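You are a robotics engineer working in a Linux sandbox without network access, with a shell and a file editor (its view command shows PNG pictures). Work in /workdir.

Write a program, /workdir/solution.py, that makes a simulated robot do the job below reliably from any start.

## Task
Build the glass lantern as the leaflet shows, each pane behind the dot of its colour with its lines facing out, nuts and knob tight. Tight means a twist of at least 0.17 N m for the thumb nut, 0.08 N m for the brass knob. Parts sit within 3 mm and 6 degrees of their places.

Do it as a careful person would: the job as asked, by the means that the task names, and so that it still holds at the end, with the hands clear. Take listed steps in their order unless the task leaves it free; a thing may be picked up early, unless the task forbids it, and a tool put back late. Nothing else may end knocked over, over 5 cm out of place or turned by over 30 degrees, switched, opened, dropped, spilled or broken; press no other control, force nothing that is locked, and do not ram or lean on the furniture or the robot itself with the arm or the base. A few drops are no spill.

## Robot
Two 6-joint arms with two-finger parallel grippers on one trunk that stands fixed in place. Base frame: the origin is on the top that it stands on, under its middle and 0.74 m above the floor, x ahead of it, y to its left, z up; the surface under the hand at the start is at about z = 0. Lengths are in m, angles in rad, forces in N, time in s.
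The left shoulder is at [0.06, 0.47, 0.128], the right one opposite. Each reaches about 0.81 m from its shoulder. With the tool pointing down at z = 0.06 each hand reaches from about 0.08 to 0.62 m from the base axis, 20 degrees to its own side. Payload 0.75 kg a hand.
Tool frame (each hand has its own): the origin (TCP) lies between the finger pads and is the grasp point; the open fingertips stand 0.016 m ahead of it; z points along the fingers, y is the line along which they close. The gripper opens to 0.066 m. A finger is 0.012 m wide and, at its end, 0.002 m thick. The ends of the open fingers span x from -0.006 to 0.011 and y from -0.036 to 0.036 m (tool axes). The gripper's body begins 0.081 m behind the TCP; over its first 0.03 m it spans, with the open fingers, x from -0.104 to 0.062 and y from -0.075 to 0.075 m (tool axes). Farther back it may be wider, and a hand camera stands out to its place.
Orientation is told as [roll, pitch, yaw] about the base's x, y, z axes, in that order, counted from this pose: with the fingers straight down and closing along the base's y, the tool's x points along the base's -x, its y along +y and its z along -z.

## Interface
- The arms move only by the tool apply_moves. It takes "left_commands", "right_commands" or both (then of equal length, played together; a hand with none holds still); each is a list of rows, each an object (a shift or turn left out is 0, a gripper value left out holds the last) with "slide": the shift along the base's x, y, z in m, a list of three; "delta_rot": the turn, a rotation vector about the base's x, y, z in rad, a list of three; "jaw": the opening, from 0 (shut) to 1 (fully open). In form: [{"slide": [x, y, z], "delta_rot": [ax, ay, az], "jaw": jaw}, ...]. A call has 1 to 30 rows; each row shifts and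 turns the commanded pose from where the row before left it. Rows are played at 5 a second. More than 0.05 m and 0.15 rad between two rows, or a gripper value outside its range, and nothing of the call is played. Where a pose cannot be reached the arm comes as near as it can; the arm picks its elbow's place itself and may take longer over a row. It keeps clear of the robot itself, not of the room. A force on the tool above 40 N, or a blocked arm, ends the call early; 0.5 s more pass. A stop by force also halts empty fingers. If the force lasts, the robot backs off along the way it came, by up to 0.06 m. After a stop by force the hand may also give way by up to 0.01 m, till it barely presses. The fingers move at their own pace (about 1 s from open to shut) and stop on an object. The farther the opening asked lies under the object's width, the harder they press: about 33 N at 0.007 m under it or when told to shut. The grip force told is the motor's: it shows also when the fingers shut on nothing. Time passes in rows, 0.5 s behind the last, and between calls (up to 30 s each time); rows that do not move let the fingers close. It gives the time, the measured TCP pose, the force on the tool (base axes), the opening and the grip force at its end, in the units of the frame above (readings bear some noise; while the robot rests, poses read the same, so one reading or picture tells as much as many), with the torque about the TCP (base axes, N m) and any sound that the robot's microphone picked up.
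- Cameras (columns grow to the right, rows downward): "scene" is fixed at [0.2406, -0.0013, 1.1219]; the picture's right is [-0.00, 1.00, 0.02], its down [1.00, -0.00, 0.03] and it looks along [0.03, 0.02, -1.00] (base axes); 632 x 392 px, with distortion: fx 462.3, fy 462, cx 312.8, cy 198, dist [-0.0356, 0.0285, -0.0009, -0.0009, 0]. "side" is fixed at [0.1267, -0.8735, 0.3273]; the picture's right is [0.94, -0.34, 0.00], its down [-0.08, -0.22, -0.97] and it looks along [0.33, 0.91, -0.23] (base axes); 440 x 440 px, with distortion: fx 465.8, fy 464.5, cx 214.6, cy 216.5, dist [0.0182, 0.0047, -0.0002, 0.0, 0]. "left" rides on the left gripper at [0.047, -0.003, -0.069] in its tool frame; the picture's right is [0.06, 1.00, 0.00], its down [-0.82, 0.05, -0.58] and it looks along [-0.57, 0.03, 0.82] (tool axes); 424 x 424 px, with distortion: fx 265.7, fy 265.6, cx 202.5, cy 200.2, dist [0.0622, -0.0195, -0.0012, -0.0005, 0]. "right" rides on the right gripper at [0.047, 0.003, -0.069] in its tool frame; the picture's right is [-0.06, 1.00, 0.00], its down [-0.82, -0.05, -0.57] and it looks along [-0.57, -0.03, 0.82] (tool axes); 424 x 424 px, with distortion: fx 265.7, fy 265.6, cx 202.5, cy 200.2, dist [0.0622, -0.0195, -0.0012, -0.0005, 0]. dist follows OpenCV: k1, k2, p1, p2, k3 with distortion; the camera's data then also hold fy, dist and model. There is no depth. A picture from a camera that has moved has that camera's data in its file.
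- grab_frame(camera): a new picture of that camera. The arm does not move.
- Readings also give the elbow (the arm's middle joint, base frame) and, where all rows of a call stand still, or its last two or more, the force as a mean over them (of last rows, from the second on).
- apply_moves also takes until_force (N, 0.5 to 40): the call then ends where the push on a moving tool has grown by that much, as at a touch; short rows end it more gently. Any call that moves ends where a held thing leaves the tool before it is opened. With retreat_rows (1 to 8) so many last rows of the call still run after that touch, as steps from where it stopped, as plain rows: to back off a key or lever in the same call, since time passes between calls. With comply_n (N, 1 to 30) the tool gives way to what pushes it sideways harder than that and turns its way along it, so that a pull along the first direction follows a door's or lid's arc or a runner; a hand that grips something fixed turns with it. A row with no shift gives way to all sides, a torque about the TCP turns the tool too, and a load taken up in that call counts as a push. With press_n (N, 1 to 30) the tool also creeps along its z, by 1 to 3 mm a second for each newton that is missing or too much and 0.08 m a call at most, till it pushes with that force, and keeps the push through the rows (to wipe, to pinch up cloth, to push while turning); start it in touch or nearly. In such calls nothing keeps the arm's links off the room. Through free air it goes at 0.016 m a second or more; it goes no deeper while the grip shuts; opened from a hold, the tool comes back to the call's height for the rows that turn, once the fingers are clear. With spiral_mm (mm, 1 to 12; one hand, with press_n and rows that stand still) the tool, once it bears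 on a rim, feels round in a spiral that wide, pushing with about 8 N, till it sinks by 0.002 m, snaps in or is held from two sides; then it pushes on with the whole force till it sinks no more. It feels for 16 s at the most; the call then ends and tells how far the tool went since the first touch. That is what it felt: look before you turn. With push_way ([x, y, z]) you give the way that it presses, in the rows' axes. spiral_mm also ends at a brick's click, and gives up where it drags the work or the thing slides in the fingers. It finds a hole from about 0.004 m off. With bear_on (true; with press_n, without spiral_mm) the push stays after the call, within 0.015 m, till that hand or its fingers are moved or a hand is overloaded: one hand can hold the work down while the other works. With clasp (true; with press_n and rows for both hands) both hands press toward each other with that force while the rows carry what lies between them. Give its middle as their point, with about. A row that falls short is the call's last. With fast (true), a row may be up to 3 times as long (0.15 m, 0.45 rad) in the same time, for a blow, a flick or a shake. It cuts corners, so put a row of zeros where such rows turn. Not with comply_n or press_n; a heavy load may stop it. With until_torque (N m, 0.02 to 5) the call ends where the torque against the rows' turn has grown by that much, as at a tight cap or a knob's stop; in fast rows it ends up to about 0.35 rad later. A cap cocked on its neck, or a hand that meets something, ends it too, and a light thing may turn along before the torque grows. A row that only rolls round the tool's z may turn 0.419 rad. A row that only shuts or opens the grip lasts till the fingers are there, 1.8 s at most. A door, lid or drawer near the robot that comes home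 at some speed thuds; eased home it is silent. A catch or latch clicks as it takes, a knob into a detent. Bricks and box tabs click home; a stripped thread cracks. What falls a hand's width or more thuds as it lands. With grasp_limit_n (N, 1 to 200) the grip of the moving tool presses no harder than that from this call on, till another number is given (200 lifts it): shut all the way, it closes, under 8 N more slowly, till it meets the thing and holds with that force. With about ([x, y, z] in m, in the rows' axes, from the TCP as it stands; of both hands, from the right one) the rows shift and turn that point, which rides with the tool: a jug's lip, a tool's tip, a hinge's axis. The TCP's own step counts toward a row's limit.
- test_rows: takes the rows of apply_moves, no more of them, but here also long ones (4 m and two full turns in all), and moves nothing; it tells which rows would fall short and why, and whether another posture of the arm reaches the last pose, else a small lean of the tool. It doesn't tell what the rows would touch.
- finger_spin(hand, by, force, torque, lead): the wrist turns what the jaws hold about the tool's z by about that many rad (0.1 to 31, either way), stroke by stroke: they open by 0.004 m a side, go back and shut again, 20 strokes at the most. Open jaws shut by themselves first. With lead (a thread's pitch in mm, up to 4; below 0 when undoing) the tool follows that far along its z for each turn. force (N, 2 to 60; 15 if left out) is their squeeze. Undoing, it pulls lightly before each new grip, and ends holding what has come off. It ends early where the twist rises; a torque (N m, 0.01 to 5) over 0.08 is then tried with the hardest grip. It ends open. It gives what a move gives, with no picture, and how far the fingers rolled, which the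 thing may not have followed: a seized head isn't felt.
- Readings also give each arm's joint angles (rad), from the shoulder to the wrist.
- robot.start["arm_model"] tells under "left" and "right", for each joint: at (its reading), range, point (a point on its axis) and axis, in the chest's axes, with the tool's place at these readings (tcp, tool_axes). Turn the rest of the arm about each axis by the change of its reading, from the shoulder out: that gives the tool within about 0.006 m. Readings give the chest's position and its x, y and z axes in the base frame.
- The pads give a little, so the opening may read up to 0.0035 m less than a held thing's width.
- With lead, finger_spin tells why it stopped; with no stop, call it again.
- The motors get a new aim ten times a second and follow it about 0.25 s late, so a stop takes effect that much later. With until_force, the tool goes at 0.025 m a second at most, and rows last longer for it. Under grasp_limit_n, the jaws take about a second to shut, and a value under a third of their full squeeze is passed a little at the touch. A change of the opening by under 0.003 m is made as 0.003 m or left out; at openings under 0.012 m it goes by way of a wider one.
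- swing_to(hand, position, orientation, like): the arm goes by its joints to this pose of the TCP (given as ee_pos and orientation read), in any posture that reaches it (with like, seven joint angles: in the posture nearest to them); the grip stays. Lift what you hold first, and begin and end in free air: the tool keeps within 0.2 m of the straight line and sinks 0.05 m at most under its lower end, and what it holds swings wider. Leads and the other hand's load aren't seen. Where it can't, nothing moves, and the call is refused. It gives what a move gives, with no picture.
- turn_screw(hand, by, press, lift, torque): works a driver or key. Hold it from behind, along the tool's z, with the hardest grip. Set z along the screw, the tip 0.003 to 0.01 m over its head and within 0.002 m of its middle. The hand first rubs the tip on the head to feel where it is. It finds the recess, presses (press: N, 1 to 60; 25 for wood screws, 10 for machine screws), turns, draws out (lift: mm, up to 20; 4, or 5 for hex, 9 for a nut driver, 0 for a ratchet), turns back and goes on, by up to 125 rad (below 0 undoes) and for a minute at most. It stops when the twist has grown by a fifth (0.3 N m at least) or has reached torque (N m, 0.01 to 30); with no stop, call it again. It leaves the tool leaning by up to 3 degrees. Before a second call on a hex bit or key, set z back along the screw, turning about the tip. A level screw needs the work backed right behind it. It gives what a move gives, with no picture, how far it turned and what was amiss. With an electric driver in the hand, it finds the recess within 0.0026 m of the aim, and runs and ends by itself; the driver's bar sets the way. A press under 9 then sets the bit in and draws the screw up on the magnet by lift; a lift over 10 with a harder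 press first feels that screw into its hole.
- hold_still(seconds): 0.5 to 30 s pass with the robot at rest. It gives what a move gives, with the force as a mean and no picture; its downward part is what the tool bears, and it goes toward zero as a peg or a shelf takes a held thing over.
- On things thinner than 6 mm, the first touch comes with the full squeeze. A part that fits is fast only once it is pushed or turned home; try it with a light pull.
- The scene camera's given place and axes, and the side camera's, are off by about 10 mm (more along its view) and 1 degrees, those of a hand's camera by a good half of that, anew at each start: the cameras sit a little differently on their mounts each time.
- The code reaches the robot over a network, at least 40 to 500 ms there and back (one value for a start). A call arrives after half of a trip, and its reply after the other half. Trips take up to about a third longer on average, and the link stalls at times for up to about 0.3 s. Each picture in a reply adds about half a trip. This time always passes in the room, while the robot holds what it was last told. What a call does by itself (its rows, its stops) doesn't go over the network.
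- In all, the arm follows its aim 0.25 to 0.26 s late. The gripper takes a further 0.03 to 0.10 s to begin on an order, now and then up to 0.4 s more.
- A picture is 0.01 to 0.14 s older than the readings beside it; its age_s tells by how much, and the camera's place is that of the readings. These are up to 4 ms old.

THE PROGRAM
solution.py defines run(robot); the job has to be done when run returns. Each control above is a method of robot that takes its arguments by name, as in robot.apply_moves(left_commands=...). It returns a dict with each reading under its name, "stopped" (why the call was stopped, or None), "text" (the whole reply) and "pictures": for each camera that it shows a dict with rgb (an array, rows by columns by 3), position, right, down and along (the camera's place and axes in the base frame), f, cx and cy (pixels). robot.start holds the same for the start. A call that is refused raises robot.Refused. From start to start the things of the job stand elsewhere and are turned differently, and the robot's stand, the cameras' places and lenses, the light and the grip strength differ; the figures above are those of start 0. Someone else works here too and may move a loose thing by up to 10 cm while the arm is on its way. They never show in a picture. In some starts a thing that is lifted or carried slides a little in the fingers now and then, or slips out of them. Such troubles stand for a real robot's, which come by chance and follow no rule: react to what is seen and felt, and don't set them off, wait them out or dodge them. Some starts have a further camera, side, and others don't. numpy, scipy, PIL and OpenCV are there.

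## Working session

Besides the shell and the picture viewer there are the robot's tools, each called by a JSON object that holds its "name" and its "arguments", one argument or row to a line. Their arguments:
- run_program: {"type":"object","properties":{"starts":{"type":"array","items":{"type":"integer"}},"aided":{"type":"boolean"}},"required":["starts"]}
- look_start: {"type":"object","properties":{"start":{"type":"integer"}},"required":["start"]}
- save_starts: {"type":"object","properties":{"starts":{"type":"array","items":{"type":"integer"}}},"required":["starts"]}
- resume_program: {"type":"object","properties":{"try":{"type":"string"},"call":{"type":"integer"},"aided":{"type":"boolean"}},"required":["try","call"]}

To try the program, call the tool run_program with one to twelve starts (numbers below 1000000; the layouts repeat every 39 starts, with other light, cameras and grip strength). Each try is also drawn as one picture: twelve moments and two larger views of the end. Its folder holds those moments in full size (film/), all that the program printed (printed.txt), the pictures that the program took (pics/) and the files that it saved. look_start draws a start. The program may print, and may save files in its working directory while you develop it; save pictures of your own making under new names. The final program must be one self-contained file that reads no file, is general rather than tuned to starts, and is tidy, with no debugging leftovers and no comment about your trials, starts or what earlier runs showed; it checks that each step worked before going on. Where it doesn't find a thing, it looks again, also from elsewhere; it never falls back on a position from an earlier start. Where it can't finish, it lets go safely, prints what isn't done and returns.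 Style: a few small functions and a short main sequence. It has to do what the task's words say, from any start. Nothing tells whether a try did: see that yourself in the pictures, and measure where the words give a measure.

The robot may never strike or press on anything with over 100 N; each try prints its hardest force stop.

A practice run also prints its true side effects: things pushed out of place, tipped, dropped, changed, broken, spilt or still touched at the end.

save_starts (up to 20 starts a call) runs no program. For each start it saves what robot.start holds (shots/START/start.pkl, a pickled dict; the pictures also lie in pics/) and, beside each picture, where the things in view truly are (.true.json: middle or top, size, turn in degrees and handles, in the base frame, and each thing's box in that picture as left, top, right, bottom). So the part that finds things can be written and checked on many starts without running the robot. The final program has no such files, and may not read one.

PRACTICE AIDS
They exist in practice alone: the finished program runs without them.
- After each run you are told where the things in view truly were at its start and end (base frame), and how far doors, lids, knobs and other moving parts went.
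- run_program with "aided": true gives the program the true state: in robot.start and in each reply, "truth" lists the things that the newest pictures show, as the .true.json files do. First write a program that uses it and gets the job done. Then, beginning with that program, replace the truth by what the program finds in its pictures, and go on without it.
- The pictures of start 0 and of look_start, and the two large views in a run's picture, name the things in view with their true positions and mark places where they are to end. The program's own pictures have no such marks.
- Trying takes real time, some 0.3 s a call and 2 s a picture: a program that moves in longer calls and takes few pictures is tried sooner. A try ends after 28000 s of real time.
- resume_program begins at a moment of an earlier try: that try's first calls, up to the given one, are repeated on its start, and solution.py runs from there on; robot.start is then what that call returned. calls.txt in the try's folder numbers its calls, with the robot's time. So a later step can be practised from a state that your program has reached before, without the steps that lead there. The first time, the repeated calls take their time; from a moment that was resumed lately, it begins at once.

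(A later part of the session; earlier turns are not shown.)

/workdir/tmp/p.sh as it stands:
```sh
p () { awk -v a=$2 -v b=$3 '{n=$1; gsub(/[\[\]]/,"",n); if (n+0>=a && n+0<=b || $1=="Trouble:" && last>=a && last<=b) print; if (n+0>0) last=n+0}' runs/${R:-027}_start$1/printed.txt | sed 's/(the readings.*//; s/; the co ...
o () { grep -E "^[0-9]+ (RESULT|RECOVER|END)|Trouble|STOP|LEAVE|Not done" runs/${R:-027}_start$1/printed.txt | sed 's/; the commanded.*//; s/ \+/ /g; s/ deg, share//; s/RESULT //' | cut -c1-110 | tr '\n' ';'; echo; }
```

```bash
cd /workdir; cat src/j_build.py; cat dev/hooks.py dev/dev.py tmp/lenient.py
```

```text
# ---------------------------------------------------------------- building

Seat = collections.namedtuple("Seat", "name kind anchor local entry colour", defaults=[None])
LEVER = {"pane": 0.029, "ring": ROD_CIRCLE, "post": 0.015}
PROBES = [np.zeros(3)] * 2 + [r * heading(a * np.pi / 2) for r in (1, 2) for a in (1, 3, 0, 2, 0.5, 2.5, 1.5, 3.5)]


def seats_of(dots):
    """The leaflet's steps after the first: which part goes where, and how far above its seat its guide begins."""
    eaves = BASE_TOP + POST_HEIGHT
    roof = eaves + RING_HEIGHT
    return ([Seat("cup", "cup", "base", pose(BASE_TOP * Z), 0.005), Seat("candle", "candle", "base", pose(0.0255 * Z), 0.0265)]
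            + [Seat("post %d" % (k + 1), "post", "base", upright(RODS[k] + BASE_TOP * Z, (k + 3.5) * SIXTH), ROD_TOPS[k] - BASE_TOP)
               for k in range(6)]
            + [Seat(colour + " pane", "pane", "base", upright(PANE_CIRCLE * heading(k * SIXTH) + RAIL_TOP * Z, (k - 1.5) * SIXTH),
                    eaves - RAIL_TOP, colour) for k, colour in enumerate(dots)]
            + [Seat("top ring", "ring", "base", pose(eaves * Z), max(ROD_TOPS) - eaves)]
            + [Seat("thumb nut %d" % (k // 2 + 1), "nut", "base", pose(RODS[k] + roof * Z), ROD_TOPS[k] - roof) for k in (1, 3, 5)]
            + [Seat("cap", "cap", "ring", pose(0.0032 * Z), 0.0048), Seat("knob", "knob", "cap", pose(0.0366 * Z), 0.008)])


def locate(bench, seat):
    return bench.seated(seat.anchor)[0].pose @ seat.local


def read_lines(bench, pane):
    """Looks at both faces of a pane, and turns its pose so that its y axis leaves the lined one."""
    arm, marks = bench.nearer_arm(pane.pose), []
    for _ in range(2):
        pane.pose = pane.pose @ upright(0 * Z, np.pi)
        facing, target = bearing(-pane.pose[:3, 1]), carry(pane.pose, 0.085 * Z)
        poses = (viewpoint(arm, target, facing + skew, tipping(facing + skew, lean), distance)
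                 for distance, lean, skew in itertools.product((0.2, 0.25), (0.4, 0.2), (0, 0.35, -0.35)))
        travel(bench, arm, first_free(bench, arm, poses), opening=OPEN)
        view = snap(arm)
        T, _ = refit(bench, [view], pane, [0.003] * 3 + [FIXED] * 3)
        marks.append(lines_on(view, T))
    if marks[0] > marks[1]:
        pane.pose = pane.pose @ upright(0 * Z, np.pi)


def fetch(bench, seat):
    """Takes the part for a seat, by way of a place on the table if no one arm can do it. Gives the part."""
    def best_way(parts):
        ways = [plan(bench, part, locate(bench, seat), seat.entry + 0.012, seat.kind in THREADS) for part in parts]
        return min(ways, key=lambda way: way.cost)

    parts = [part for part in bench.loose(seat.kind) if part.colour == seat.colour]
    if not parts:
        raise Trouble("no %s was found" % seat.kind)
    if seat.kind == "pane":
        read_lines(bench, parts[0])
    way = best_way(parts)
    if not way.arm and not HANDLING[seat.kind].turns:
        owner = bench.nearer_arm(locate(bench, seat))
        part = min(parts, key=lambda part: owner.span(part.pose[:3, 3]))
        mover = bench.nearer_arm(part.pose)
        shift_part(bench, part, lambda spots: 30 * (owner.span(spots) - 0.555).clip(0) + 5 * (mover.span(spots) - 0.555).clip(0),
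                   lambda spot: best_way([Part(part.kind, spot)]).arm)
        way = best_way([part])
    if not way.arm:
        raise Trouble("no arm can bring the %s to its place" % seat.kind)
    way.part.seat = seat._replace(local=seat.local @ inv(locate(bench, seat)) @ way.seat)
    bench.builder = way.arm
    take(bench, way)
    return way.part


def post_watcher(bench, arm, part):
    """Brings the other hand's camera to where it sees the mouth of a part's guide from the side."""
    watcher, seat, hold = bench.other(arm), locate(bench, part.seat), inv(part.pose) @ arm.tcp
    mouth = carry(seat, part.seat.entry * Z)
    heights = np.linspace(-0.02, max(0.05, offset_of(part, seat)[0][2] + 0.01), 5)
    sweep = [solid for height, turn in itertools.product(heights, np.arange(10 if part.kind in THREADS else 1) * np.pi / 5)
             for solid in hand(arm.within_reach(seat @ upright(height * Z, turn) @ hold, mouth), 0.045)]
    across = arm.tcp[:3, 0 if part.kind in ("post", "pane", "ring") else 1]
    options = sorted(itertools.product(watcher.radial(mouth) + np.arange(-4, 5) * 0.25, (0.3, 0.45, 0.6),
                                       (0.2, 0.225, 0.25, 0.28), (0.35, 0.5, 0.65)),
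                     key=lambda o: 0.7 * abs(heading(o[0]) @ across) + 0.1 * abs(o[0] - watcher.radial(mouth))
                     + 1.5 * o[1] + 8 * o[2] + abs(o[3] - 0.5))
    poses = (viewpoint(watcher, mouth, azimuth, tipping(azimuth, np.pi / 2 - dip - ahead), distance, ahead)
             for azimuth, dip, distance, ahead in options)
    watcher.go(*route(bench, watcher, first_free(bench, watcher, poses, sweep)), opening=OPEN)
    bench.watcher, bench.mismatch = watcher, pose()


def both_views(bench, arm, part):
    """Pictures by the hand that works on a part and by the one that watches it."""
    if not bench.watcher:
        post_watcher(bench, arm, part)
    own, side = snap(arm), snap(bench.watcher)
    side.pose = bench.mismatch @ side.pose
    side.blinds += fingers(inv(side.pose) @ arm.tcp, arm.opening)
    return [own, side]


def match(bench, views, body):
    """Fits the lantern, the watcher's camera and one part to both views at once.

    Gives the share of the part's outline that was found, or 1 where too little of it can show to doubt it."""
    (part,), before = body.things, views[1].pose
    built = [other for other in bench.parts if other.seated]
    marks = [other for other in built if other.kind in ("base", "post", "ring", "cap") and other is not part]
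    frame = upright(carry(locate(bench, part.seat), part.seat.entry * Z))
    bodies = [Body(built, frame, LANTERN_FREEDOM), Body(views[1:], frame, [0.003] * 3 + [0.005] * 3), body]
    bodies += [in_seat(cap) for cap in marks if cap.kind == "cap"]
    hits, _ = adjust(views, [part] + marks, bodies, others=solids_of(p for p in bench.parts if p not in marks + [part]))
    bench.mismatch = views[1].pose @ inv(before) @ bench.mismatch
    if share_of(np.concatenate(hits[1:])) < 0.35:
        raise Trouble("the lantern is no longer where it was seen")
    return share_of(hits[0]) if len(hits[0]) > 35 else 1.0


def in_seat(part):
    """A part in its guide as a body."""
    play = 0.002 if part.kind in ("cup", "candle", "cap") else 0.0007
    return Body([part], part.pose, [play, play, 0.003, FIXED, FIXED, 0.05 if HANDLING[part.kind].turns else FIXED])


def see_offset(bench, arm):
    """Looks with both hands, and gives the held part's shift and turn from its seat."""
    part = arm.held
    views = both_views(bench, arm, part)
    if match(bench, views, in_fingers(arm)) < LOOKS[part.kind].share:
        see_held(bench, arm, views, np.arange(-4, 5) * 0.06)
        if match(bench, views, in_fingers(arm)) < 0.6 * LOOKS[part.kind].share:
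            raise Trouble("the %s is not seen in the fingers" % part.seat.name)
    arm.grip = inv(arm.tcp) @ part.pose
    return offset_of(part, locate(bench, part.seat))


def over_seat(bench, arm, height, aside=np.zeros(3)):
    """The tool pose that has the held part at a height over its seat."""
    seat = arm.held.seat
    return carrying(arm, locate(bench, seat) @ pose(aside), height, seat.entry)


def hover(bench, arm):
    seat = arm.held.seat
    travel(bench, arm, over_seat(bench, arm, max(seat.entry + 0.02, max(ROD_TOPS) + 0.015 - locate(bench, seat)[2, 3])))
    see_offset(bench, arm)


def line_up(bench, arm, probe):
    """Brings the held part just over the mouth of its guide, till the picture shows it there. Gives the gap."""
    seat, play = arm.held.seat, HANDLING[arm.held.kind].play
    aside = 1.4 * play * probe
    for attempt in range(12):
        arm.go(*[over_seat(bench, arm, seat.entry + height, aside) for height in (0.012, 0.004)], stride=0.004)
        shift, turn = see_offset(bench, arm)
        miss = norm((shift - aside)[:2] * ([0.6, 1] if seat.kind == "pane" else 1)) + 0.5 * abs(turn) * LEVER.get(seat.kind, 0)
        if miss < play * (1 + attempt / 8):
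            break
    return shift[2] - seat.entry


def lower(bench, arm):
    """Lowers the held part for as long as it follows; tells whether it went into its guide at all."""
    seat, stalls = arm.held.seat, 0
    last = seat.entry
    while stalls < 3:
        shift, _ = see_offset(bench, arm)
        height, shallow = shift[2], seat.entry - shift[2] < 0.015
        if height < min(0.003, seat.entry / 2):
            return True
        if height > last - 0.0025 or norm(shift[:2]) > 0.004:
            if shallow:
                return False
            stalls += 1
        goal = max(height - (0.02 if shallow or stalls else 1), -0.004 * (1 + stalls))
        heights, last = np.linspace(height - 0.003, goal, 4 + int((height - goal) / 0.005)), height
        arm.follow([over_seat(bench, arm, level) for level in heights], learn=0)
    if last > 0.006:
        raise Trouble("the %s sticks" % seat.name)
    return True


def insert(bench, arm):
    """Finds the mouth of the guide with the held part, and lowers the part to its seat."""
    hover(bench, arm)
    for probe in PROBES:
        sink(arm, line_up(bench, arm, probe) + 0.009)
        if lower(bench, arm):
            return
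    raise Trouble("the %s does not go in" % arm.held.seat.name)


def see_seated(bench, arm, part):
    """Measures a part in its guide with both hands; gives the share of its outline that was found."""
    seat = locate(bench, part.seat)
    part.pose = lifted(seat, np.clip(offset_of(part, seat)[0][2], 0, 0.006 if part.kind in THREADS else 0))
    return match(bench, both_views(bench, arm, part), in_seat(part))


def leave(bench, arm, part):
    """Draws the open hand off a part, and checks that the part sits on its seat."""
    rise(arm, 0.045)
    share = see_seated(bench, arm, part)
    shift, turn = offset_of(part, locate(bench, part.seat))
    if share < 0.6 * LOOKS[part.kind].share or norm(shift) > 0.003 or abs(turn) > 0.1:
        part.seated = False
        raise Trouble("the %s is not in its place" % part.seat.name)
    if part.kind != "cap":
        part.pose = locate(bench, part.seat)


# ---------------------------------------------------------------- screwing

Thread = collections.namedtuple("Thread", "torque push")
THREADS = {"nut": Thread(0.3, 4), "knob": Thread(0.17, 18)}
WRIST_STIFFNESS = 10.4


def stroke_for(bench, arm, T):
    """The turn about the upright that winds the wrist back from a pose, and the free stroke from there."""
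    angles = np.linspace(-2.7, 2.7, 37) - arm.readings_for(T)[5]
    free = [gap(hand(T @ upright(0 * Z, angle), 0.04), bench.fixtures) > 0.012 for angle in angles]
    runs = [[angle for angle, _ in run] for clear, run in itertools.groupby(zip(angles, free), lambda x: x[1]) if clear]
    if not runs:
        raise Trouble("the hand has no room to turn")
    longest = max(runs, key=len)
    return -longest[0], longest[-1] - longest[0]


def roll(arm, angle, push, **options):
    """Turns the wrist alone, clockwise, while the arm pushes down so many newtons; tells whether nothing stopped it."""
    aims = np.tile(arm.q + friction(arm.q)[0] + push * give(arm.q), (2 + int(abs(angle) / 0.14), 1))
    aims[:, 5] += np.linspace(0, angle, len(aims))
    return arm.play(aims, **options)


def tighten(arm, thread):
    """Turns on in small steps till the twist is reached; tells whether it was."""
    roll(arm, 0, thread.push, pause=3)
    for _ in range(12):
        lacking = thread.torque - arm.reply[arm.side + "_wrist_torque"][2]
        if lacking < 0:
            return True
        if not arm.play([arm.aim + np.eye(6)[5] * (0.004 + lacking / WRIST_STIFFNESS)], pause=3):
            break
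    return False


def is_caught(bench, arm):
    """Whether the held part is well down on its thread, or else holds against a light pull."""
    arm.relax()
    start, (low, _) = arm.tcp, see_offset(bench, arm)
    depth = arm.held.seat.entry - low[2]
    if norm(low[:2]) > 0.004 or depth > 0.003:
        return norm(low[:2]) < 0.004
    arm.follow([lifted(start, 0.008)] * 3, learn=0)
    caught = see_offset(bench, arm)[0][2] < low[2] + 0.0035
    arm.follow([start] * 3, learn=0)
    return caught


def start_thread(bench, arm):
    """Sets the held part on its thread and gives it a first turn."""
    part = arm.held
    back, stroke = stroke_for(bench, arm, over_seat(bench, arm, 0))
    part.seat = part.seat._replace(local=part.seat.local @ upright(0 * Z, back))
    hover(bench, arm)
    for probe in PROBES[:10]:
        sink(arm, line_up(bench, arm, probe) + 0.008)
        see_offset(bench, arm)
        wound = arm.q[5]
        roll(arm, stroke, 6, until_torque=0.15)
        if is_caught(bench, arm):
            return
        roll(arm, wound - arm.q[5], 0)
    raise Trouble("the %s does not take its thread" % part.seat.name)


def fasten(bench, arm, part):
    """Turns a part down its thread, stroke by stroke, till it is tight."""
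    thread = THREADS[part.kind]
    for _ in range(30):
        seat = locate(bench, part.seat)
        back, stroke = stroke_for(bench, arm, seat @ hold_of(part.kind, 0))
        part.pose, hold = lifted(seat, offset_of(part, seat)[0][2]), hold_of(part.kind, back)
        if norm((part.pose @ hold - arm.tcp)[:3, 3]) > 0.02:
            travel(bench, arm, lifted(part.pose @ hold, 0.03), opening=0.045)
            see_seated(bench, arm, part)
        close_in(bench, arm, part, hold, (0.003, 0, 0, 0), see_seated, 33)
        tight = not roll(arm, stroke, thread.push, until_torque=thread.torque / 2) and tighten(arm, thread)
        arm.relax()
        let_go(arm)
        if tight:
            return
    raise Trouble("the %s does not get tight" % part.seat.name)


# ---------------------------------------------------------------- the job

def install(bench, seat):
    """Brings a part to its seat and checks it there; takes up the work where an earlier attempt left it."""
    part = next((part for part in bench.seated(seat.kind) if part.seat.name == seat.name), None)
    if not part:
        part = next((arm.held for arm in bench.arms if arm.held), None) or fetch(bench, seat)
        (start_thread if seat.kind in THREADS else insert)(bench, bench.builder)
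        let_go(bench.builder)
        part.seated = True
    if seat.kind in THREADS:
        fasten(bench, bench.builder, part)
    leave(bench, bench.builder, part)


def stayed(bench, arm, part):
    """Whether a part that has left the fingers over its guide now sits in it."""
    if not part.seat or norm(offset_of(part, locate(bench, part.seat))[0][:2]) > 0.01:
        return False
    travel(bench, arm, arm.within_reach(lifted(locate(bench, part.seat), 0.045) @ inv(arm.grip)), opening=0.045)
    return see_seated(bench, arm, part) > LOOKS[part.kind].share


def recover(bench):
    """Gets the hands clear after a mishap and, unless a part is still in hand, looks over the table anew."""
    for arm in bench.arms:
        arm.relax()
        lost = arm.held if arm.held and (arm.held.seated or not is_holding(arm, arm.held.kind)) else None
        if lost:
            let_go(arm)
        elif not arm.held:
            arm.jaws(min(OPEN, arm.opening + 0.012))
        if arm.tcp[2, 3] < 0.22 and arm is not bench.watcher:
            rise(arm, 0.23 - arm.tcp[2, 3])
        if lost and not lost.seated:
            lost.seated = stayed(bench, arm, lost)
    for arm in bench.arms:
        if arm.held and not (arm.held.seat and arm is bench.builder):
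            put_away(bench, arm)
    if bench.dots and not any(arm.held for arm in bench.arms):
        take_stock(bench)


def persist(bench, step, *arguments):
    """Tries a step, and tries again after a mishap."""
    for attempt in range(4):
        try:
            if attempt:
                recover(bench)
            return step(bench, *arguments)
        except Trouble as trouble:
            print("Trouble:", trouble)
    raise Trouble("too many mishaps")


def withdraw(bench):
    """Stands whatever is still in hand on the table, and parks both arms."""
    for arm in bench.arms:
        if arm.held:
            put_away(bench, arm)
        park(bench, arm)


def run(robot):
    bench, undone = Bench(robot), ["everything"]
    try:
        persist(bench, place_base)
        undone = [seat.name for seat in seats_of(bench.dots)]
        for seat in seats_of(bench.dots):
            persist(bench, install, seat)
            undone.remove(seat.name)
    except Trouble:
        print("Not done:", ", ".join(undone))
    try:
        persist(bench, withdraw)
    except Trouble:
        print("Not done: the hands are not parked")


# ================================================================ DEV
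import pickle, base64, traceback, time, copy, zlib
np.set_printoptions(precision=4, suppress=True, linewidth=170)
LOG = []; REPLIES = []; CALLS = [0]
MM = np.array([1e3, 1e3, 1e3, 57.3, 57.3, 57.3])


class Proxy:
    def __init__(s, robot):
        s._r = robot; s.start = robot.start; s.Refused = robot.Refused

    def __getattr__(s, name):
        if name.startswith('__'): raise AttributeError(name)
        f = getattr(s._r, name)

        def call(**kw):
            r = f(**kw); CALLS[0] += 1
            q = dict(r); q['pictures'] = {k: dict(p, rgb=cv2.imencode('.png', p['rgb'])[1]) for k, p in (r.get('pictures') or {}).items()}
            REPLIES.append((CALLS[0], name, kw, q))
            if r.get('stopped'): print('  [%d] STOP' % CALLS[0], name, r['stopped'])
            return r
        return call


def note(kind, **kw):
    LOG.append(dict(kind=kind, call=CALLS[0], **kw))


def dump(robot):
    pickle.dump(dict(log=LOG, replies=REPLIES, start=dict(robot.start)), open('log.pkl', 'wb'))


def truth(robot, word):
    return [(np.array(t['centre']), np.radians(t['yaw']), t['name']) for t in robot.start['truth'] if word in t['name']]


class _P(pickle.Pickler):
    def persistent_id(s, o):
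        if isinstance(o, Proxy): return 'robot'
        if isinstance(o, type) and o.__name__ in ('Arm', 'Part', 'View', 'Bench', 'Solid', 'Shape') and globals().get(o.__name__) is o: return 'class ' + o.__name__
        if isinstance(o, np.ndarray) and o.size > 20000: return 'none'
        return None


def checkpoint(name, state):
    import io
    f = io.BytesIO(); _P(f).dump(state); note('checkpoint', name=name, blob=zlib.compress(f.getvalue()))
    print('== checkpoint', name, 'call', CALLS[0])


def restore(robot, blob):
    import io
    u = pickle.Unpickler(io.BytesIO(zlib.decompress(blob)))
    u.persistent_load = lambda k: robot if k == 'robot' else None if k == 'none' else globals()[k[6:]]
    return u.load()


import sys as _sys
SKIP = globals().get('SKIP', ())
_O = {k: globals()[k] for k in 'run snap refit line_up plan spot_base read_table roll tighten is_caught lane_for install shift_part study_base see_seated leave recover close_in adjust post_watcher lines_on match'.split()}


def err(G, T):
    return (np.r_[T[:3, 3] - G[:3, 3], six_of(T @ inv(G))[3:]] * MM).round(1)


def force(a):
    return np.round(a.reply[a.side + '_ft_force'], 1)


def snap(arm):
    v = _O['snap'](arm); note('view', tag=_sys._getframe(1).f_code.co_name, side=arm.side, q=arm.q, pose=v.pose, tcp=arm.tcp, opening=arm.opening); v.entry = LOG[-1]
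    return v


def caller(n=2):
    f = _sys._getframe(n)
    while f.f_code.co_name in ('see_seated', 'see_offset', '<lambda>', 'match'): f = f.f_back
    return f.f_code.co_name


def refit(bench, views, part, *a, **k):
    T, share = _O['refit'](bench, views, part, *a, **k); tag = _sys._getframe(1).f_code.co_name[4:] + '/' + caller(3)
    n = [len(outline_in(view, part.shape, T, solids_of(p for p in bench.parts if p is not part))[0]) for view in views]
    note('fit', tag=tag, what=part.kind, T0=part.pose, T=T, share=share, n=n, view=views[0].entry, args=a, parts=[(p.kind, p.pose) for p in bench.parts if p is not part])
    print('  %d fit %s %s %.2f n%s' % (CALLS[0], tag, part.kind, share, n), *err(part.pose, T))
    return T, share


def adjust(views, parts, *a, **k):
    hits, H = _O['adjust'](views, parts, *a, **k); LAST[:] = hits
    return hits, H
LAST = []


def match(bench, views, body):
    part = body.things[0]; T0, B0, W0 = part.pose, bench.base.pose, views[1].pose; before = [(p.kind, p.pose, p.seated) for p in bench.parts]
    try: return _O['match'](bench, views, body)
    finally:
        S = locate(bench, part.seat); s, t = offset_of(part, S); hits = np.concatenate(LAST[1:]); M = upright(carry(S, part.seat.entry * Z))
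        note('match', tag=caller(), what=part.kind, name=part.seat.name, index=bench.parts.index(part), before=before, after=[(p.kind, p.pose, p.seated) for p in bench.parts], W0=W0, body=body[1:], seat=S, entry=part.seat.entry,
             views=[v.entry for v in views], poses=[v.pose for v in views], blinds=[[b.planes for b in v.blinds] for v in views], share=share_of(LAST[0]), lshare=share_of(hits))
        print('  %d M %s %.2f/%d L %.2f/%d' % (CALLS[0], caller(), share_of(LAST[0]), len(LAST[0]), share_of(hits), len(hits)), 'off', *(s * 1e3).round(1), '%.1f' % np.degrees(t), 'tilt', *err(S, part.pose)[3:5],
              '| part', *err(T0, part.pose)[:3], '| base', *err(B0, bench.base.pose)[[0, 1, 2, 5]], '| cam', *err(M, views[1].pose @ inv(W0) @ M)[:3])


def post_watcher(bench, arm, part):
    t = time.time(); _O['post_watcher'](bench, arm, part); w = bench.watcher; d = carry(locate(bench, part.seat), part.seat.entry * Z) - (w.tcp @ w.mount)[:3, 3]
    print('  %d WATCH %s d %.3f dip %.2f skew %.2f along %.2f lean %.2f' % (CALLS[0], w.side, norm(d), -np.arcsin(d[2] / norm(d)), wrap(bearing(d) - w.radial(part.pose[:3, 3])), heading(bearing(d)) @ arm.tcp[:3, 0], norm(lean_of(w.tcp))), '(%.1fs)' % (time.time() - t))


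def lines_on(view, T):
    m = _O['lines_on'](view, T); print('  %d LINES %.3f facing %.0f' % (CALLS[0], m, np.degrees(bearing(T[:3, 1])))); note('lines', view=view.entry, T=T, mark=m)
    return m


def spot_base(view, guess):
    T, share, H = _O['spot_base'](view, guess); print('  %d spot %.2f' % (CALLS[0], share), *err(guess, T), 'at', T[:2, 3].round(3))
    note('fit', tag='spot', what='base', T0=guess, T=T, share=share, n=0, view=view.entry, parts=[])
    return T, share, H


def study_base(bench):
    _O['study_base'](bench); print('%d STUDIED' % CALLS[0], bench.base.pose[:2, 3], '%.0f' % np.degrees(bearing(bench.base.pose[:3, 0])), bench.dots)
    note('cal', cal=[(a.offsets, a.mount, a.bracket) for a in bench.arms], base=bench.base.pose)


def read_table(bench, survey):
    t = time.time()
    note('survey', views=[v.entry for v in survey.views], seated=[(p.kind, p.pose, p.colour) for p in bench.parts if p.seated]); e = LOG[-1]
    _O['read_table'](bench, survey)
    e['found'] = [(p.kind, p.pose, p.colour) for p in bench.parts if not p.seated]
    print('%d STOCK' % CALLS[0], {k: len(bench.loose(k)) + len(bench.seated(k)) - l.count for k, l in LOOKS.items() if len(bench.loose(k)) + len(bench.seated(k)) != l.count} or 'complete', '%.0fs' % (time.time() - t),
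          *['%s(%d,%d,%d)' % (p.kind, *p.pose[:3, 3] * 1e3) for p in bench.parts if not p.seated and p.kind not in ('post', 'pane')])


def line_up(bench, arm, probe):
    h = _O['line_up'](bench, arm, probe); seat = arm.held.seat; S = locate(bench, seat); s, t = offset_of(arm.held, S)
    print('  %d LINED probe' % CALLS[0], probe[:2].round(1), 'off', ((s - Z * seat.entry) * 1e3).round(2), 'turn %.1f' % np.degrees(t), 'tilt', err(S, arm.held.pose)[3:5], force(arm))
    return h


def plan(bench, part, *a):
    t = time.time(); w = _O['plan'](bench, part, *a)
    if w.arm: print('  %d plan %s %s %s cost %.2f lean %.2f q5 %.2f -> %.2f  (%.1fs)' % (CALLS[0], part.kind, part.colour or '', w.arm.side, w.cost, w.hold[2, 0], w.arm.joints(part.pose @ w.hold)[5], w.arm.joints(w.seat @ w.hold)[5], time.time() - t))
    else: print('  %d plan none' % CALLS[0], part.kind)
    return w


def roll(arm, angle, push, **k):
    q, T = arm.q, arm.tcp; ok = _O['roll'](arm, angle, push, **k)
    print('  %d roll %.2f did %.2f' % (CALLS[0], angle, arm.q[5] - q[5]), 'moved', ((arm.tcp - T)[:3, 3] * 1e3).round(1), 'torque %.2f' % arm.reply[arm.side + '_wrist_torque'][2], force(arm), arm.opening)
    return ok


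def tighten(arm, thread):
    q = arm.q; ok = _O['tighten'](arm, thread)
    print('  %d TIGHT' % CALLS[0], ok, 'turned %.3f torque %.2f' % (arm.q[5] - q[5], arm.reply[arm.side + '_wrist_torque'][2]), force(arm))
    return ok


def is_caught(bench, arm):
    ok = _O['is_caught'](bench, arm); print('  %d CAUGHT' % CALLS[0], ok, (offset_of(arm.held, locate(bench, arm.held.seat))[0] * 1e3).round(1))
    return ok


def close_in(bench, arm, part, hold, *a):
    try: _O['close_in'](bench, arm, part, hold, *a)
    finally: print('  %d grip %s opening %.4f' % (CALLS[0], part.kind, arm.opening), 'off', *err(np.eye(4), inv(part.pose @ hold) @ arm.tcp)[:3], 'h %.1f' % (offset_of(part, locate(bench, part.seat))[0][2] * 1e3) if part.seated else '')


def see_seated(bench, arm, part):
    share = _O['see_seated'](bench, arm, part)
    if _sys._getframe(1).f_code.co_name == 'leave':
        s, t = offset_of(part, locate(bench, part.seat)); print('%d RESULT' % CALLS[0], part.seat.name, (s * 1e3).round(1), '%.1f deg, share %.2f' % (np.degrees(t), share))
    return share


def lane_for(bench):
    l = _O['lane_for'](bench); print('%d LANE' % CALLS[0], l[0, :2].round(3), l[10, :2].round(3), l[-1, :2].round(3), 'over %.3f -> %.3f' % (overreach(bench, l[0]), overreach(bench, l[-1])), 'room %.3f' % (bench.room(l, *[p for p in bench.parts if p.pose[2, 3] < .006]).min() - BASE_RADIUS))
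    return l


def shift_part(bench, part, *a):
    p = part.pose[:2, 3].copy(); _O['shift_part'](bench, part, *a); print('%d SHIFTED' % CALLS[0], part.kind, p.round(3), part.pose[:2, 3].round(3))


def install(bench, seat):
    if seat.kind in SKIP: return
    print('%d ----' % CALLS[0], seat.name); _O['install'](bench, seat)


def recover(bench):
    print('%d RECOVER' % CALLS[0]); _O['recover'](bench)


def run(robot):
    robot = Proxy(robot)
    try: _O['run'](robot)
    except Exception: traceback.print_exc(file=_sys.stdout, limit=-4)
    dump(robot)
    print('%d END' % CALLS[0], ' ' * 1500)


def leave(bench, arm, part):
    try: _O['leave'](bench, arm, part)
    except Trouble as t:
        print('LEAVE-FAIL', t); part.seated = True; part.pose = locate(bench, part.seat)
```

```bash
cd /workdir; . tmp/p.sh; export R=028; W=150 p 43 775 970
```

```text
 775 M line_up 0.88/306 L 0.89/237 off 0.3 0.6 20.0 0.1 tilt 0 0.2 | part 0.1 -0.1 0.1
 775 LINED probe [0. 0.] off [0.25 0.6 3.04] turn 0.1 tilt [0. 0.2] [ 0.6 -2.9 5.5]
 778 M lower 0.89/282 L 0.88/134 off 0.5 1.0 7.7 0.1 tilt -0.4 0 | part 0.1 0 -0.1
 781 M lower 0.86/297 L 0.83/120 off -0.2 -0.2 0 0.1 tilt -0.3 0.3 | part 0.1 0 0.2
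 785 M leave 0.89/364 L 0.87/120 off -0.5 0 0.3 0.2 tilt 0 0 | part -0.3 0.3 -0.7
785 RESULT top ring [-0.5 0. 0.3] 0.2 deg, share 0.89
785 ---- thumb nut 1
 785 plan none nut
 785 plan nut left cost 0.49 lean 0.00 q5 0.16 -> 0.10 (0.1s)
 785 plan nut left cost 0.48 lean 0.00 q5 -0.00 -> 0.10 (0.1s)
 788 standing/take nut 0.95 n[64] -0.3 -0.4 -2.5 0 0 0
 790 standing/close_in nut 0.77 n[64] -0.2 -0.3 0 0 0 0
 792 standing/close_in nut 0.70 n[64] -0.2 0.3 0.8 0 0 0
 793 grip nut opening 0.0223 off 0.4 0.2 0.3 
 795 held/take nut 0.78 n[34] 0.4 -0.5 -1.0 0.4 0.2 0
 797 WATCH right d 0.251 dip 0.30 skew 0.01 along -0.98 lean 0.76 (2.8s)
 799 M hover 0.84/67 L 0.88/359 off -3.2 2.1 33.8 0 tilt -0.4 -0.2 | part -0.4 -0.1 0.5
 802 M line_up 0.82/72 L 0.89/331 off -0.1 -1.1 9.8 0 tilt 0.1 0.2 | part 0.6 -0.3 -0.1
 805 M line_up 0.81/72 L 0.89/330 off 0.5 0.6 11.7 0 tilt 0.1 -0.1 | part 0 0 0
 805 LINED probe [0. 0.] off [0.55 0.56 2.66] turn 0 tilt [ 0.1 -0.1] [0.4 0.2 4.4]
 808 M start_thread 0.77/71 L 0.92/324 off 0 -0.8 5.8 0 tilt -0.7 -0.2 | part 0 0 0.4
 809 roll 3.45 did 3.44 moved [ 0. 0. -0.9] torque 0.06 [ 1.7 -7.4 6.8] 0.0223
 812 M is_caught 0.90/62 L 0.89/353 off -0.2 -0.2 5.7 0 tilt -1.3 -0.8 | part 0.4 0 1.0
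 812 CAUGHT True [-0.2 -0.2 5.7]
 817 M close_in 0.81/130 L 0.92/321 off 0 -0.6 5.3 0 tilt 0 0 | part 0.8 1.3 0.1
 820 M close_in 0.82/130 L 0.91/323 off 0.2 -0.5 5.3 0 tilt 0 0 | part 0.2 0.4 0.1
 821 grip nut opening 0.0238 off -0.1 -0.4 2.7 h 5.3
 822 roll 3.45 did 3.44 moved [-0.5 -0.5 -1.4] torque 0.06 [-0.8 0.9 0.8] 0.0223
 828 M close_in 0.86/130 L 0.90/320 off 0.3 -0.5 4.7 0 tilt 0 0 | part 0.5 1.2 -0.1
 831 M close_in 0.82/130 L 0.90/317 off 0 -0.4 4.6 0 tilt 0 0 | part 0.3 0.6 0
 832 grip nut opening 0.0238 off 0.5 -0.1 0.8 h 4.6
 833 roll 3.45 did 3.44 moved [-0.4 -0.6 -1.8] torque 0.05 [ 1.3 -10.2 9.4] 0.0223
 839 M close_in 0.83/130 L 0.90/314 off 0 -0.4 4.2 0 tilt 0 0 | part 0.3 0.4 1.2
 842 M close_in 0.83/130 L 0.91/316 off 0.2 -0.5 4.0 0 tilt 0 0 | part 0.4 0.4 0.2
 845 M close_in 0.82/130 L 0.90/312 off 0 -0.4 4.2 0 tilt 0 0 | part 0.3 0.3 -0.1
 848 M close_in 0.82/130 L 0.91/321 off 0 -0.4 4.2 0 tilt 0 0 | part 0.1 0 0.1
 849 grip nut opening 0.0238 off 0.3 0.1 0.7 h 4.2
 850 roll 3.45 did 3.45 moved [-1.5 -1. -1.7] torque 0.02 [ -0.1 -11.6 5.9] 0.0223
 856 M close_in 0.83/130 L 0.90/318 off 0 -0.5 3.7 0 tilt 0 0 | part 0 1.5 1.2
 859 M close_in 0.80/130 L 0.90/321 off 0 -0.5 3.8 0 tilt 0 0 | part 0.4 0.1 0.1
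 860 grip nut opening 0.0238 off -0.1 0.3 1.5 h 3.8
 861 roll 3.45 did 3.44 moved [-2.1 -2.3 -1.1] torque 0.04 [ 0.7 -12.3 6.3] 0.0226
 867 M close_in 0.80/130 L 0.89/324 off 0 -0.5 3.4 0 tilt 0 0 | part 0 0.9 0.5
 870 M close_in 0.79/130 L 0.90/315 off 0 -0.5 3.3 0 tilt 0 0 | part 0.5 0.6 0
 871 grip nut opening 0.0241 off -1.0 0.1 -0.3 h 3.3
 872 roll 3.45 did 3.45 moved [-4.8 -2.3 -0.7] torque 0.07 [-2.5 -6.4 4.4] 0.0223
 878 M close_in 0.85/131 L 0.87/343 off 0.2 -1.2 2.7 0 tilt 0 0 | part -1.1 4.0 0
 881 M close_in 0.82/130 L 0.88/333 off 0.4 -0.7 2.7 0 tilt 0 0 | part 0.6 1.0 -0.1
 882 grip nut opening 0.0238 off 0.1 0 1.6 h 2.7
 883 roll 3.45 did 3.45 moved [-2.6 -2.5 -0.7] torque -0.01 [ 0.4 -11.6 8.5] 0.0226
 889 M close_in 0.81/130 L 0.90/337 off 0.2 -0.7 2.1 0 tilt 0 0 | part 0.1 1.6 0.3
 892 M close_in 0.85/130 L 0.89/327 off 0.2 -0.6 2.2 0 tilt 0 0 | part 0.5 0.7 0.1
 895 M close_in 0.82/130 L 0.89/329 off 0.1 -0.5 2.1 0 tilt 0 0 | part 0.4 0.5 -0.1
 896 grip nut opening 0.0241 off -0.7 0.3 -0.2 h 2.1
 897 roll 3.60 did 3.59 moved [-4.3 -2.4 -0.8] torque 0.08 [-2.1 -4.5 3. ] 0.0226
 903 M close_in 0.83/130 L 0.88/352 off -0.1 -0.5 1.8 0 tilt 0 0 | part -0.7 2.2 0.1
 906 M close_in 0.84/130 L 0.88/349 off -0.2 -0.2 1.9 0 tilt 0 0 | part 0.2 -0.1 0.3
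 907 grip nut opening 0.0241 off -0.6 -0.1 0.7 h 1.9
 909 roll 4.05 did 4.05 moved [-1.7 -1.2 -1. ] torque 0.02 [ 0.8 -7.4 4.4] 0.0241
 915 M close_in 0.81/130 L 0.89/344 off 0.4 -0.4 1.1 0 tilt 0 0 | part -0.2 0.6 0.1
 918 M close_in 0.83/130 L 0.88/349 off 0.4 -0.6 1.1 0 tilt 0 0 | part 0.3 0.6 0.1
 919 grip nut opening 0.0235 off -0.4 -0.2 2.2 h 1.1
 920 roll 3.45 did 3.43 moved [-0.6 -1.4 -1.1] torque 0.10 [ 0.7 -5.9 4.3] 0.0223
 926 M close_in 0.81/106 L 0.86/345 off -0.3 -0.5 0.5 0 tilt 0 0 | part 0.1 0.1 0.5
 927 grip nut opening 0.0238 off -0.8 -0.3 -1.7 h 0.5
 928 roll 3.45 did 3.44 moved [-1.7 -1.2 -1.4] torque 0.03 [ 1.1 -15.9 11.4] 0.0223
 934 M close_in 0.82/106 L 0.88/343 off -0.2 -0.8 -0.1 0 tilt 0 0 | part 0.4 1.7 -0.2
 937 M close_in 0.85/106 L 0.90/344 off -0.5 -0.3 0.2 0 tilt 0 0 | part 0.5 -0.5 0.9
 940 M close_in 0.82/106 L 0.89/337 off -0.5 -0.3 0.2 0 tilt 0 0 | part 0.6 0.1 0
 943 M close_in 0.79/106 L 0.90/344 off 0 -0.6 0 0 tilt 0 0 | part 0.4 0.4 -0.1
 944 grip nut opening 0.0238 off 1.2 -0.3 0.6 h 0
 [945] STOP apply_moves stopped in row 27 (left hand): the held thing left the tool
 945 roll 3.45 did 3.43 moved [ 0.7 4.5 -2.2] torque -0.02 [-0.7 1.8 -1.4] 0
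 946 roll 0.00 did -0.00 moved [-0. -0. -0.3] torque -0.03 [ 0.8 -6.3 12.4] 0
 958 TIGHT False turned 0.354 torque 0.01 [ 2. -3.2 12.2]
 964 M close_in 0.32/65 L 0.17/348 off 0.1 -0.1 0.1 0 tilt 0 0 | part 0.3 0.4 0.5
 964 grip nut opening 0.0374 off 14.3 13.9 1.0 h 0.1
Trouble: the lantern is no longer where it was seen
964 RECOVER
```

```bash
cd /workdir; for s in 80 67 48; do echo == $s; grep -E " roll |TIGHT|STOP|grip (nut|knob)|Trouble|CAUGHT|----" runs/028_start$s/printed.txt | awk '/thumb nut 1/{f=1} f' | sed 's/(the readings.*//; s/; the commanded.*//; s/ \+/ /g; s/ -0\.0\b/ 0/g; s/ 0\.0\b/ 0/g; s/apply_moves stopped in//; s/opening//; s/torque//; s/moved//' | cut -c1-100 | awk '/----  *cap|---- cap/{exit} {print}' | head -${N:-95}; done 2>&1 | head -190
```

```text
== 80
797 ---- thumb nut 1
 805 grip nut  0.0224 off -0.2 0.3 1.3 
 822 roll 5.40 did 5.39  [-0.9 -0.1 -1.3]  0.07 [ 1. -2.2 6.7] 0.0224
 825 CAUGHT True [-0.5 -0.7 5.3]
 831 grip nut  0.0224 off 0.3 -0.1 -1.5 h 5.4
 833 roll 5.40 did 5.39  [ 0.5 0.1 -0.9]  0.04 [ 2.5 -4.2 3.5] 0.0224
 840 grip nut  0.0230 off 0.6 -0.5 -2.0 h 4.4
 842 roll 5.40 did 5.39  [ 0.8 -0.5 -1.2]  0.07 [ 1.5 -2.4 2.3] 0.0224
 849 grip nut  0.0230 off 1.3 -0.1 -1.3 h 3.6
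 851 roll 5.40 did 5.39  [ 1.3 0. -1.2]  0.04 [ 2.3 -7.8 6. ] 0.0224
 864 grip nut  0.0230 off 1.4 0.1 -0.5 h 2.3
 866 roll 5.40 did 5.39  [ 0.9 0.2 -0.8]  0.07 [0.1 1.6 0.5] 0.0224
 879 grip nut  0.0235 off -0.2 -0.4 0 h 1.7
 881 roll 5.40 did 5.39  [-0.2 -0.4 -1. ]  0.09 [-3.6 7.4 0.3] 0.0235
 891 grip nut  0.0238 off 0.5 -0.2 0.2 h 0.8
 [893] STOP  row 9 (left hand): the  grew by the amount asked
 893 roll 5.40 did 5.12  [ 0.6 0.2 -1.1]  -0.24 [ 4.2 -10.7 7.7] 0.0238
 894 roll 0.00 did -0.01  [-0. 0.1 -0.1]  -0.19 [-0.4 2.2 7.3] 0.0238
 895 TIGHT True turned 0.009  0.37 [-1.4 3.2 5.9]
900 ---- thumb nut 2
 908 grip nut  0.0224 off 0.6 0.2 0.7 
 922 roll 5.40 did 5.39  [-1.6 0.3 -1.4]  0.07 [-2.5 10.5 1.8] 0.0224
 925 CAUGHT True [-0.1 -0.1 5.7]
 934 grip nut  0.0227 off 1.3 0.2 -0.3 h 5.3
 936 roll 5.40 did 5.40  [ 1. 0.5 -1.5]  0.08 [-1.6 11. 0. ] 0.0221
 943 grip nut  0.0232 off -0.3 0.3 0.2 h 4.3
 945 roll 5.40 did 5.39  [-0.2 -0.4 -1.1]  0.09 [-2. 8.2 0.4] 0.0221
 958 grip nut  0.0227 off 0.7 0.2 1.6 h 3.4
 960 roll 5.40 did 5.39  [ 0.1 0.2 -1.2]  0.05 [ 2.9 -12.4 7.4] 0.0224
 976 grip nut  0.0232 off -0.6 0.2 2.3 h 2.4
 978 roll 5.40 did 5.40  [-0.3 -0.8 -1. ]  0.07 [-0.8 5.7 0.1] 0.0221
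 991 grip nut  0.0227 off 0.2 0.3 -1.5 h 1.6
 993 roll 5.40 did 5.40  [ 0. -0.1 -1.7]  0.08 [-3.1 19.2 -1.9] 0.0221
 1009 grip nut  0.0227 off -0.2 0.1 2.7 h 0.8
 1011 roll 5.40 did 5.38  [-0.5 -0. -0.5]  0.31 [-0.6 3.9 0.1] 0.0221
 1024 grip nut  0.0230 off 0.3 0.1 -3.1 h -0.2
 [1025] STOP  row 12 (left hand): the held thing left the tool
 1025 roll 5.40 did 1.27  [-17.4 -2.5 -1.1]  -0.03 [-2.6 7.4 -3. ] 0
 1026 roll 0.00 did -0.00  [-0.6 0.4 -2.5]  -0.07 [ 1.4 -7.3 11.5] 0
 1038 TIGHT False turned 0.326  0.04 [-2.3 2.8 8. ]
 1053 grip nut  0.0230 off 0.7 0.2 1.1 h -0.3
 [1054] STOP  row 27 (left hand): the held thing left the tool
 1054 roll 5.40 did 3.52  [ 8.8 5. -1.3]  -0.06 [ 5. -21.3 12.1] 0
 1055 roll 0.00 did -0.01  [ 0. -0. -0.1]  -0.10 [ 3.5 -18. 18.2] 0
 1067 TIGHT False turned 0.297  0.04 [ 3. -10.8 16.4]
 1077 grip nut  0.0232 off 1.4 1.2 -0.4 h -0.3
 [1078] STOP  row 9 (left hand): the  grew by the amount asked
 1078 roll 5.40 did 0.85  [ 2.3 -2.2 0.3]  -0.45 [-0.9 8.4 -2.4] 0.0224
 1079 roll 0.00 did -0.02  [ 0.1 0.1 -0.1]  -0.18 [-3.6 15.4 2.3] 0.0224
 1087 TIGHT True turned 0.045  0.33 [ 1.5 -6.7 13.1]
1092 ---- thumb nut 3
 1100 grip nut  0.0240 off 0.2 -0.5 0.6 
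 1119 grip nut  0.0240 off -0.4 0.5 1.9 
 1136 roll 5.40 did 5.39  [-0. -0.1 -1.2]  0.04 [-1.4 -5.5 0.9] 0.0224
 1139 CAUGHT True [ 0.9 -0.1 5.1]
 1148 grip nut  0.0224 off -0.1 0.3 -0.6 h 5.3
 1150 roll 5.40 did 5.39  [ 0.3 -0.2 -0.7]  0.07 [2.7 5.2 7. ] 0.0221
 1160 grip nut  0.0224 off 1.2 -0.2 1.8 h 4.5
 1162 roll 5.40 did 5.39  [ 0. 0. -0.9]  0.05 [4.5 8.4 8.4] 0.0224
 1172 grip nut  0.0232 off 0.9 -0.3 -1.3 h 3.6
 1174 roll 5.40 did 5.39  [ 0.1 -0.3 -1. ]  0.04 [1.6 3.6 6.8] 0.0224
 1187 grip nut  0.0232 off -0.3 -0.2 -1.9 h 2.5
 1189 roll 5.40 did 5.39  [ 1.3 0.4 -0.9]  0.06 [-6.2 -8.5 1. ] 0.0221
 1202 grip nut  0.0230 off 0.7 -0.4 -1.2 h 1.6
 1204 roll 5.40 did 5.39  [ 0.1 0.3 -1.1]  0.05 [ 2.8 7.9 10.4] 0.0224
 1214 grip nut  0.0227 off 1.6 -0.2 0.3 h 1.0
 [1216] STOP  row 8 (right hand): the  grew by the amount asked
 1216 roll 5.40 did 4.83  [-0.5 -0.3 -1.2]  -0.29 [-1.6 -0.7 -0.8] 0.0221
 1217 roll 0.00 did -0.01  [ 0. -0.1 -0. ]  -0.28 [ 2.7 5.7 11.4] 0.0221
 1221 TIGHT True turned 0.026  0.31 [ 3. 4.1 11. ]
== 67
985 ---- thumb nut 1
 993 grip nut  0.0224 off 0.5 0.8 1.7 
 1007 roll 5.40 did 5.40  [ 0.3 0.2 -1.6]  0.11 [ 0.2 -0.1 3.7] 0.0224
 1010 CAUGHT True [-0.1 -0.9 5.5]
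 1019 grip nut  0.0224 off 0.4 0 0.4 h 5.5
 1021 roll 5.40 did 5.39  [ 0.2 0.4 -1. ]  0.05 [ 2.8 -4.8 3.7] 0.0224
 1031 grip nut  0.0227 off 0.5 0 1.4 h 4.6
 1033 roll 5.40 did 5.39  [-0.1 0.3 -1.1]  0.02 [-0.4 2.1 2.2] 0.0224
 1043 grip nut  0.0227 off 0.7 0.5 0.8 h 3.6
 1045 roll 5.40 did 5.39  [ 0.2 0.4 -1. ]  0.06 [-2.3 4. 3.1] 0.0224
 1058 grip nut  0.0224 off 0.3 0.2 -0.6 h 2.5
 1060 roll 5.40 did 5.40  [-0.2 0.2 -1.1]  0.07 [-3.4 3.5 2.8] 0.0224
 1073 grip nut  0.0231 off -0.7 0.6 -0.1 h 1.6
 1075 roll 5.40 did 5.39  [-0.6 -0.4 -1.4]  0.04 [-0.2 -1.7 3.1] 0.0222
 1085 grip nut  0.0224 off 1.2 -0.2 2.7 h 0.9
 [1087] STOP  row 8 (left hand): the  grew by the amount asked
 1087 roll 5.40 did 4.89  [ 1.1 1. -0.9]  -0.16 [ 0.3 -0.9 0.8] 0.0224
 1088 roll 0.00 did -0.01  [ 0. 0. -0.1]  -0.05 [ 3.9 -9.5 13.3] 0.0222
 1089 TIGHT True turned 0.007  0.32 [-1.9 3.7 6.8]
1094 ---- thumb nut 2
 1106 grip nut  0.0242 off -1.3 -0.4 -0.7 
 1123 roll 5.40 did 5.39  [ 0.1 -0.1 -3.1]  0.04 [ 1.4 -7.5 10.4] 0.0242
 1126 CAUGHT True [-0.4 -0.3 5.5]
 1141 grip nut  0.0238 off -0.6 -0.3 2.8 h 5.4
 1143 roll 5.40 did 5.40  [-0. -1.3 -0.9]  0.05 [ 1.9 -12.7 10.4] 0.0222
 1159 grip nut  0.0224 off 0 -0.2 -0.2 h 4.7
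 1161 roll 5.40 did 5.39  [-0.1 0.1 -1. ]  0.06 [0.1 1.7 4.5] 0.0222
 1174 grip nut  0.0227 off 0.3 -0.2 1.5 h 3.7
 1176 roll 5.40 did 5.40  [ 0. 0.4 -1. ]  0.08 [ 1.1 -7.4 7.6] 0.0224
 1192 grip nut  0.0229 off 1.6 -0.2 5.3 h 2.7
 [1193] STOP  row 4 (left hand): the  grew by the amount asked
 1193 roll 5.40 did 0.22  [-0.3 -0.7 0. ]  -0.09 [ 2.2 -11.1 5.3] 0.0224
 1194 roll 0.00 did -0.01  [-0. -0. -0.1]  -0.11 [ 3.5 -15.1 15.3] 0.0224
 1206 TIGHT False turned 0.158  0.23 [ 0.7 -9.1 13.6]
 1212 grip nut  0.0240 off -0.7 0.1 -0.6 h 2.5
 1214 roll 5.40 did 5.39  [-0.4 -1.1 -3.8]  0.05 [-3.5 9.3 -0.1] 0.0222
 1227 grip nut  0.0224 off -0.2 0.2 1.1 h 2.1
 1229 roll 5.40 did 5.39  [ 0.3 0.1 -1.1]  0.08 [-1.5 2.6 2.8] 0.0222
 1242 grip nut  0.0229 off 0.9 0.1 1.1 h 0.9
 [1244] STOP  row 11 (left hand): the  grew by the amount asked
 1244 roll 5.40 did 5.28  [ 0.2 0.1 -1. ]  -0.26 [ 3.4 -10. 5.9] 0.0224
 1245 roll 0.00 did -0.01  [-0. -0. 0.]  -0.15 [0.3 1.9 7.1] 0.0222
 1247 TIGHT True turned 0.016  0.32 [-0.8 4.3 6.1]
1252 ---- thumb nut 3
 1260 grip nut  0.0224 off 0.5 1.2 1.0 
 1278 grip nut  0.0224 off 0.2 -0.2 1.3 
 1298 roll 5.40 did 5.39  [ 0.3 -0.4 -1.7]  0.11 [-0.7 -3.8 1.5] 0.0224
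 1301 CAUGHT True [0.6 0.5 4.9]
 1310 grip nut  0.0227 off 0.3 -0.4 2.7 h 4.8
 1312 roll 5.40 did 5.39  [-0.2 0. -1.1]  0.05 [2.3 0.7 1.8] 0.0224
 1322 grip nut  0.0224 off 1.1 -0.2 0.1 h 3.6
 1324 roll 5.40 did 5.39  [-0.6 0.2 -1.2]  0.06 [1.6 3.4 6.1] 0.0224
 1337 grip nut  0.0224 off 1.6 -0.3 -2.6 h 2.7
 1339 roll 5.40 did 5.39  [-0.5 -0.1 -1.3]  0.03 [-1.3 -0.6 0.8] 0.0224
 1352 grip nut  0.0233 off -0.9 0.2 0.2 h 2.2
 1354 roll 5.40 did 5.39  [ 0.5 0.5 -1.2]  0.08 [-1.5 -4.2 1.1] 0.0222
 1367 grip nut  0.0233 off -1.2 0 0.5 h 1.3
 1369 roll 5.40 did 5.40  [ 0.9 0. -1.7]  0.04 [2.3 2.6 3.8] 0.0222
 1379 grip nut  0.0227 off 1.0 -0.2 2.2 h 0.3
 1381 roll 5.40 did 5.38  [-0.8 0.2 -0.8]  0.25 [1.2 1.9 5.9] 0.0224
 1391 grip nut  0.0231 off 0.4 -0.1 0.1 h -0.3
 [1392] STOP  row 15 (right hand): the held thing left the tool
 1392 roll 5.40 did 1.82  [ 8.7 -10.5 0.8]  -0.04 [2.1 2.3 1.4] 0
 1393 roll 0.00 did -0.01  [ 0.2 -0.2 -0.8]  -0.02 [ 2.1 3.8 11.5] 0
 1405 TIGHT False turned 0.324  0.11 [0. 0.3 9.9]
 1411 grip nut  0.0233 off -0.7 -0.8 0.9 h -0.4
 [1412] STOP  row 30 (right hand): the held thing left the tool
 1412 roll 5.40 did 3.99  [11.2 -6.5 -1.3]  -0.05 [-0.2 0.4 -0.4] 0
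 1413 roll 0.00 did -0.00  [-0. 0. 0.]  0.00 [-0.4 -2. 8.2] 0
 1425 TIGHT False turned 0.277  0.13 [ 1.6 -2.7 12.1]
 1431 grip nut  0.0389 off -2.7 -1.1 3.9 h 3.1
Trouble: the lantern is no longer where it was seen
1504 ---- thumb nut 3
Trouble: the lantern is no longer where it was seen
1581 ---- thumb nut 3
Trouble: the lantern is no longer where it was seen
1658 ---- thumb nut 3
Trouble: the lantern is no longer where it was seen
== 48
871 ---- thumb nut 1
 879 grip nut  0.0240 off 0.8 0.1 0.7 
 892 roll 3.60 did 3.59  [ 1.3 2.5 -2.2]  0.07 [0.9 4.2 4.1] 0.024
 895 CAUGHT True [0.2 0.9 5.1]
 904 grip nut  0.0224 off 0.6 0.4 -1.1 h 5.2
 905 roll 3.60 did 3.59  [ 0.9 0.8 -0.6]  0.08 [0.5 3.7 2.8] 0.0224
 915 grip nut  0.0240 off 0.6 0 -0.4 h 4.5
 916 roll 3.60 did 3.59  [ 0.4 0.9 -0.6]  0.08 [ 1.5 -7.8 8.9] 0.024
 926 grip nut  0.0228 off -0.8 0.4 1.7 h 4.2
 927 roll 3.60 did 3.59  [ 0.1 -0. -1. ]  0.09 [ 0.4 -6. 3.5] 0.0224
 937 grip nut  0.0238 off -1.5 -0.3 2.0 h 3.3
 938 roll 3.60 did 3.59  [-1.5 -1.1 -0.5]  0.04 [ 0.7 -12.9 7.2] 0.0238
 948 grip nut  0.0228 off -0.6 0.6 0.6 h 3.1
 949 roll 3.60 did 3.59  [ 0.6 0.4 -0.9]  0.08 [ 1.1 -4.7 4.6] 0.0224
 959 grip nut  0.0238 off -0.5 0 1.0 h 2.2
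 960 roll 3.60 did 3.59  [-0.7 -0.4 -0.5]  0.05 [ 0.2 4. -0.2] 0.0238
 973 grip nut  0.0232 off -0.7 -0.2 -0.1 h 1.8
 974 roll 3.60 did 3.59  [ 0.8 0.2 -0.9]  0.09 [0.6 4.9 0.3] 0.0224
 984 grip nut  0.0238 off -0.2 -0.2 -0.4 h 1.0
 985 roll 3.60 did 3.59  [ 0.2 -0.1 -0.8]  0.08 [ 1.7 -2.4 3.1] 0.0238
 998 grip nut  0.0228 off 0.7 0.3 1.0 h 0.8
 999 roll 3.60 did 3.59  [ 1.2 1.5 -0.7]  0.06 [1. 2.5 1.9] 0.0224
 1009 grip nut  0.0238 off -1.1 -0.4 1.3 h 0
 1010 roll 3.60 did 3.57  [ 1.2 1.8 -1.8]  0.29 [ 2. -7.6 7.2] 0.0232
 1023 grip nut  0.0236 off -0.8 -0.6 0.7 h -0.3
 [1024] STOP  row 18 (left hand): the held thing left the tool
 1024 roll 3.60 did 2.28  [-7.5 4.6 -2.1]  0.00 [ 1. -7.1 5.4] 0
 1025 roll 0.00 did 0.00  [-0. 0.1 -0. ]  0.00 [0.2 2.6 9. ] 0
 1037 TIGHT False turned 0.321  0.06 [-0.9 6.8 4.3]
 1052 grip nut  0.0238 off -2.0 -5.0 1.4 h -0.3
 [1053] STOP  row 18 (left hand): the held thing left the tool
 1053 roll 3.60 did 2.19  [ 6.7 -2.6 -1.8]  -0.02 [ 1.1 -7.3 3.3] 0
 1054 roll 0.00 did -0.00  [ 0.1 0.3 -0.4]  0.01 [ 1.9 -5.9 9.7] 0
 1066 TIGHT False turned 0.277  0.15 [-1.3 3.9 -0.4]
 1071 grip nut  0.0396 off -3.6 -1.4 5.9 h 0.8
Trouble: the lantern is no longer where it was seen
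1143 ---- thumb nut 1
Trouble: the lantern is no longer where it was seen
1221 ---- thumb nut 1
```

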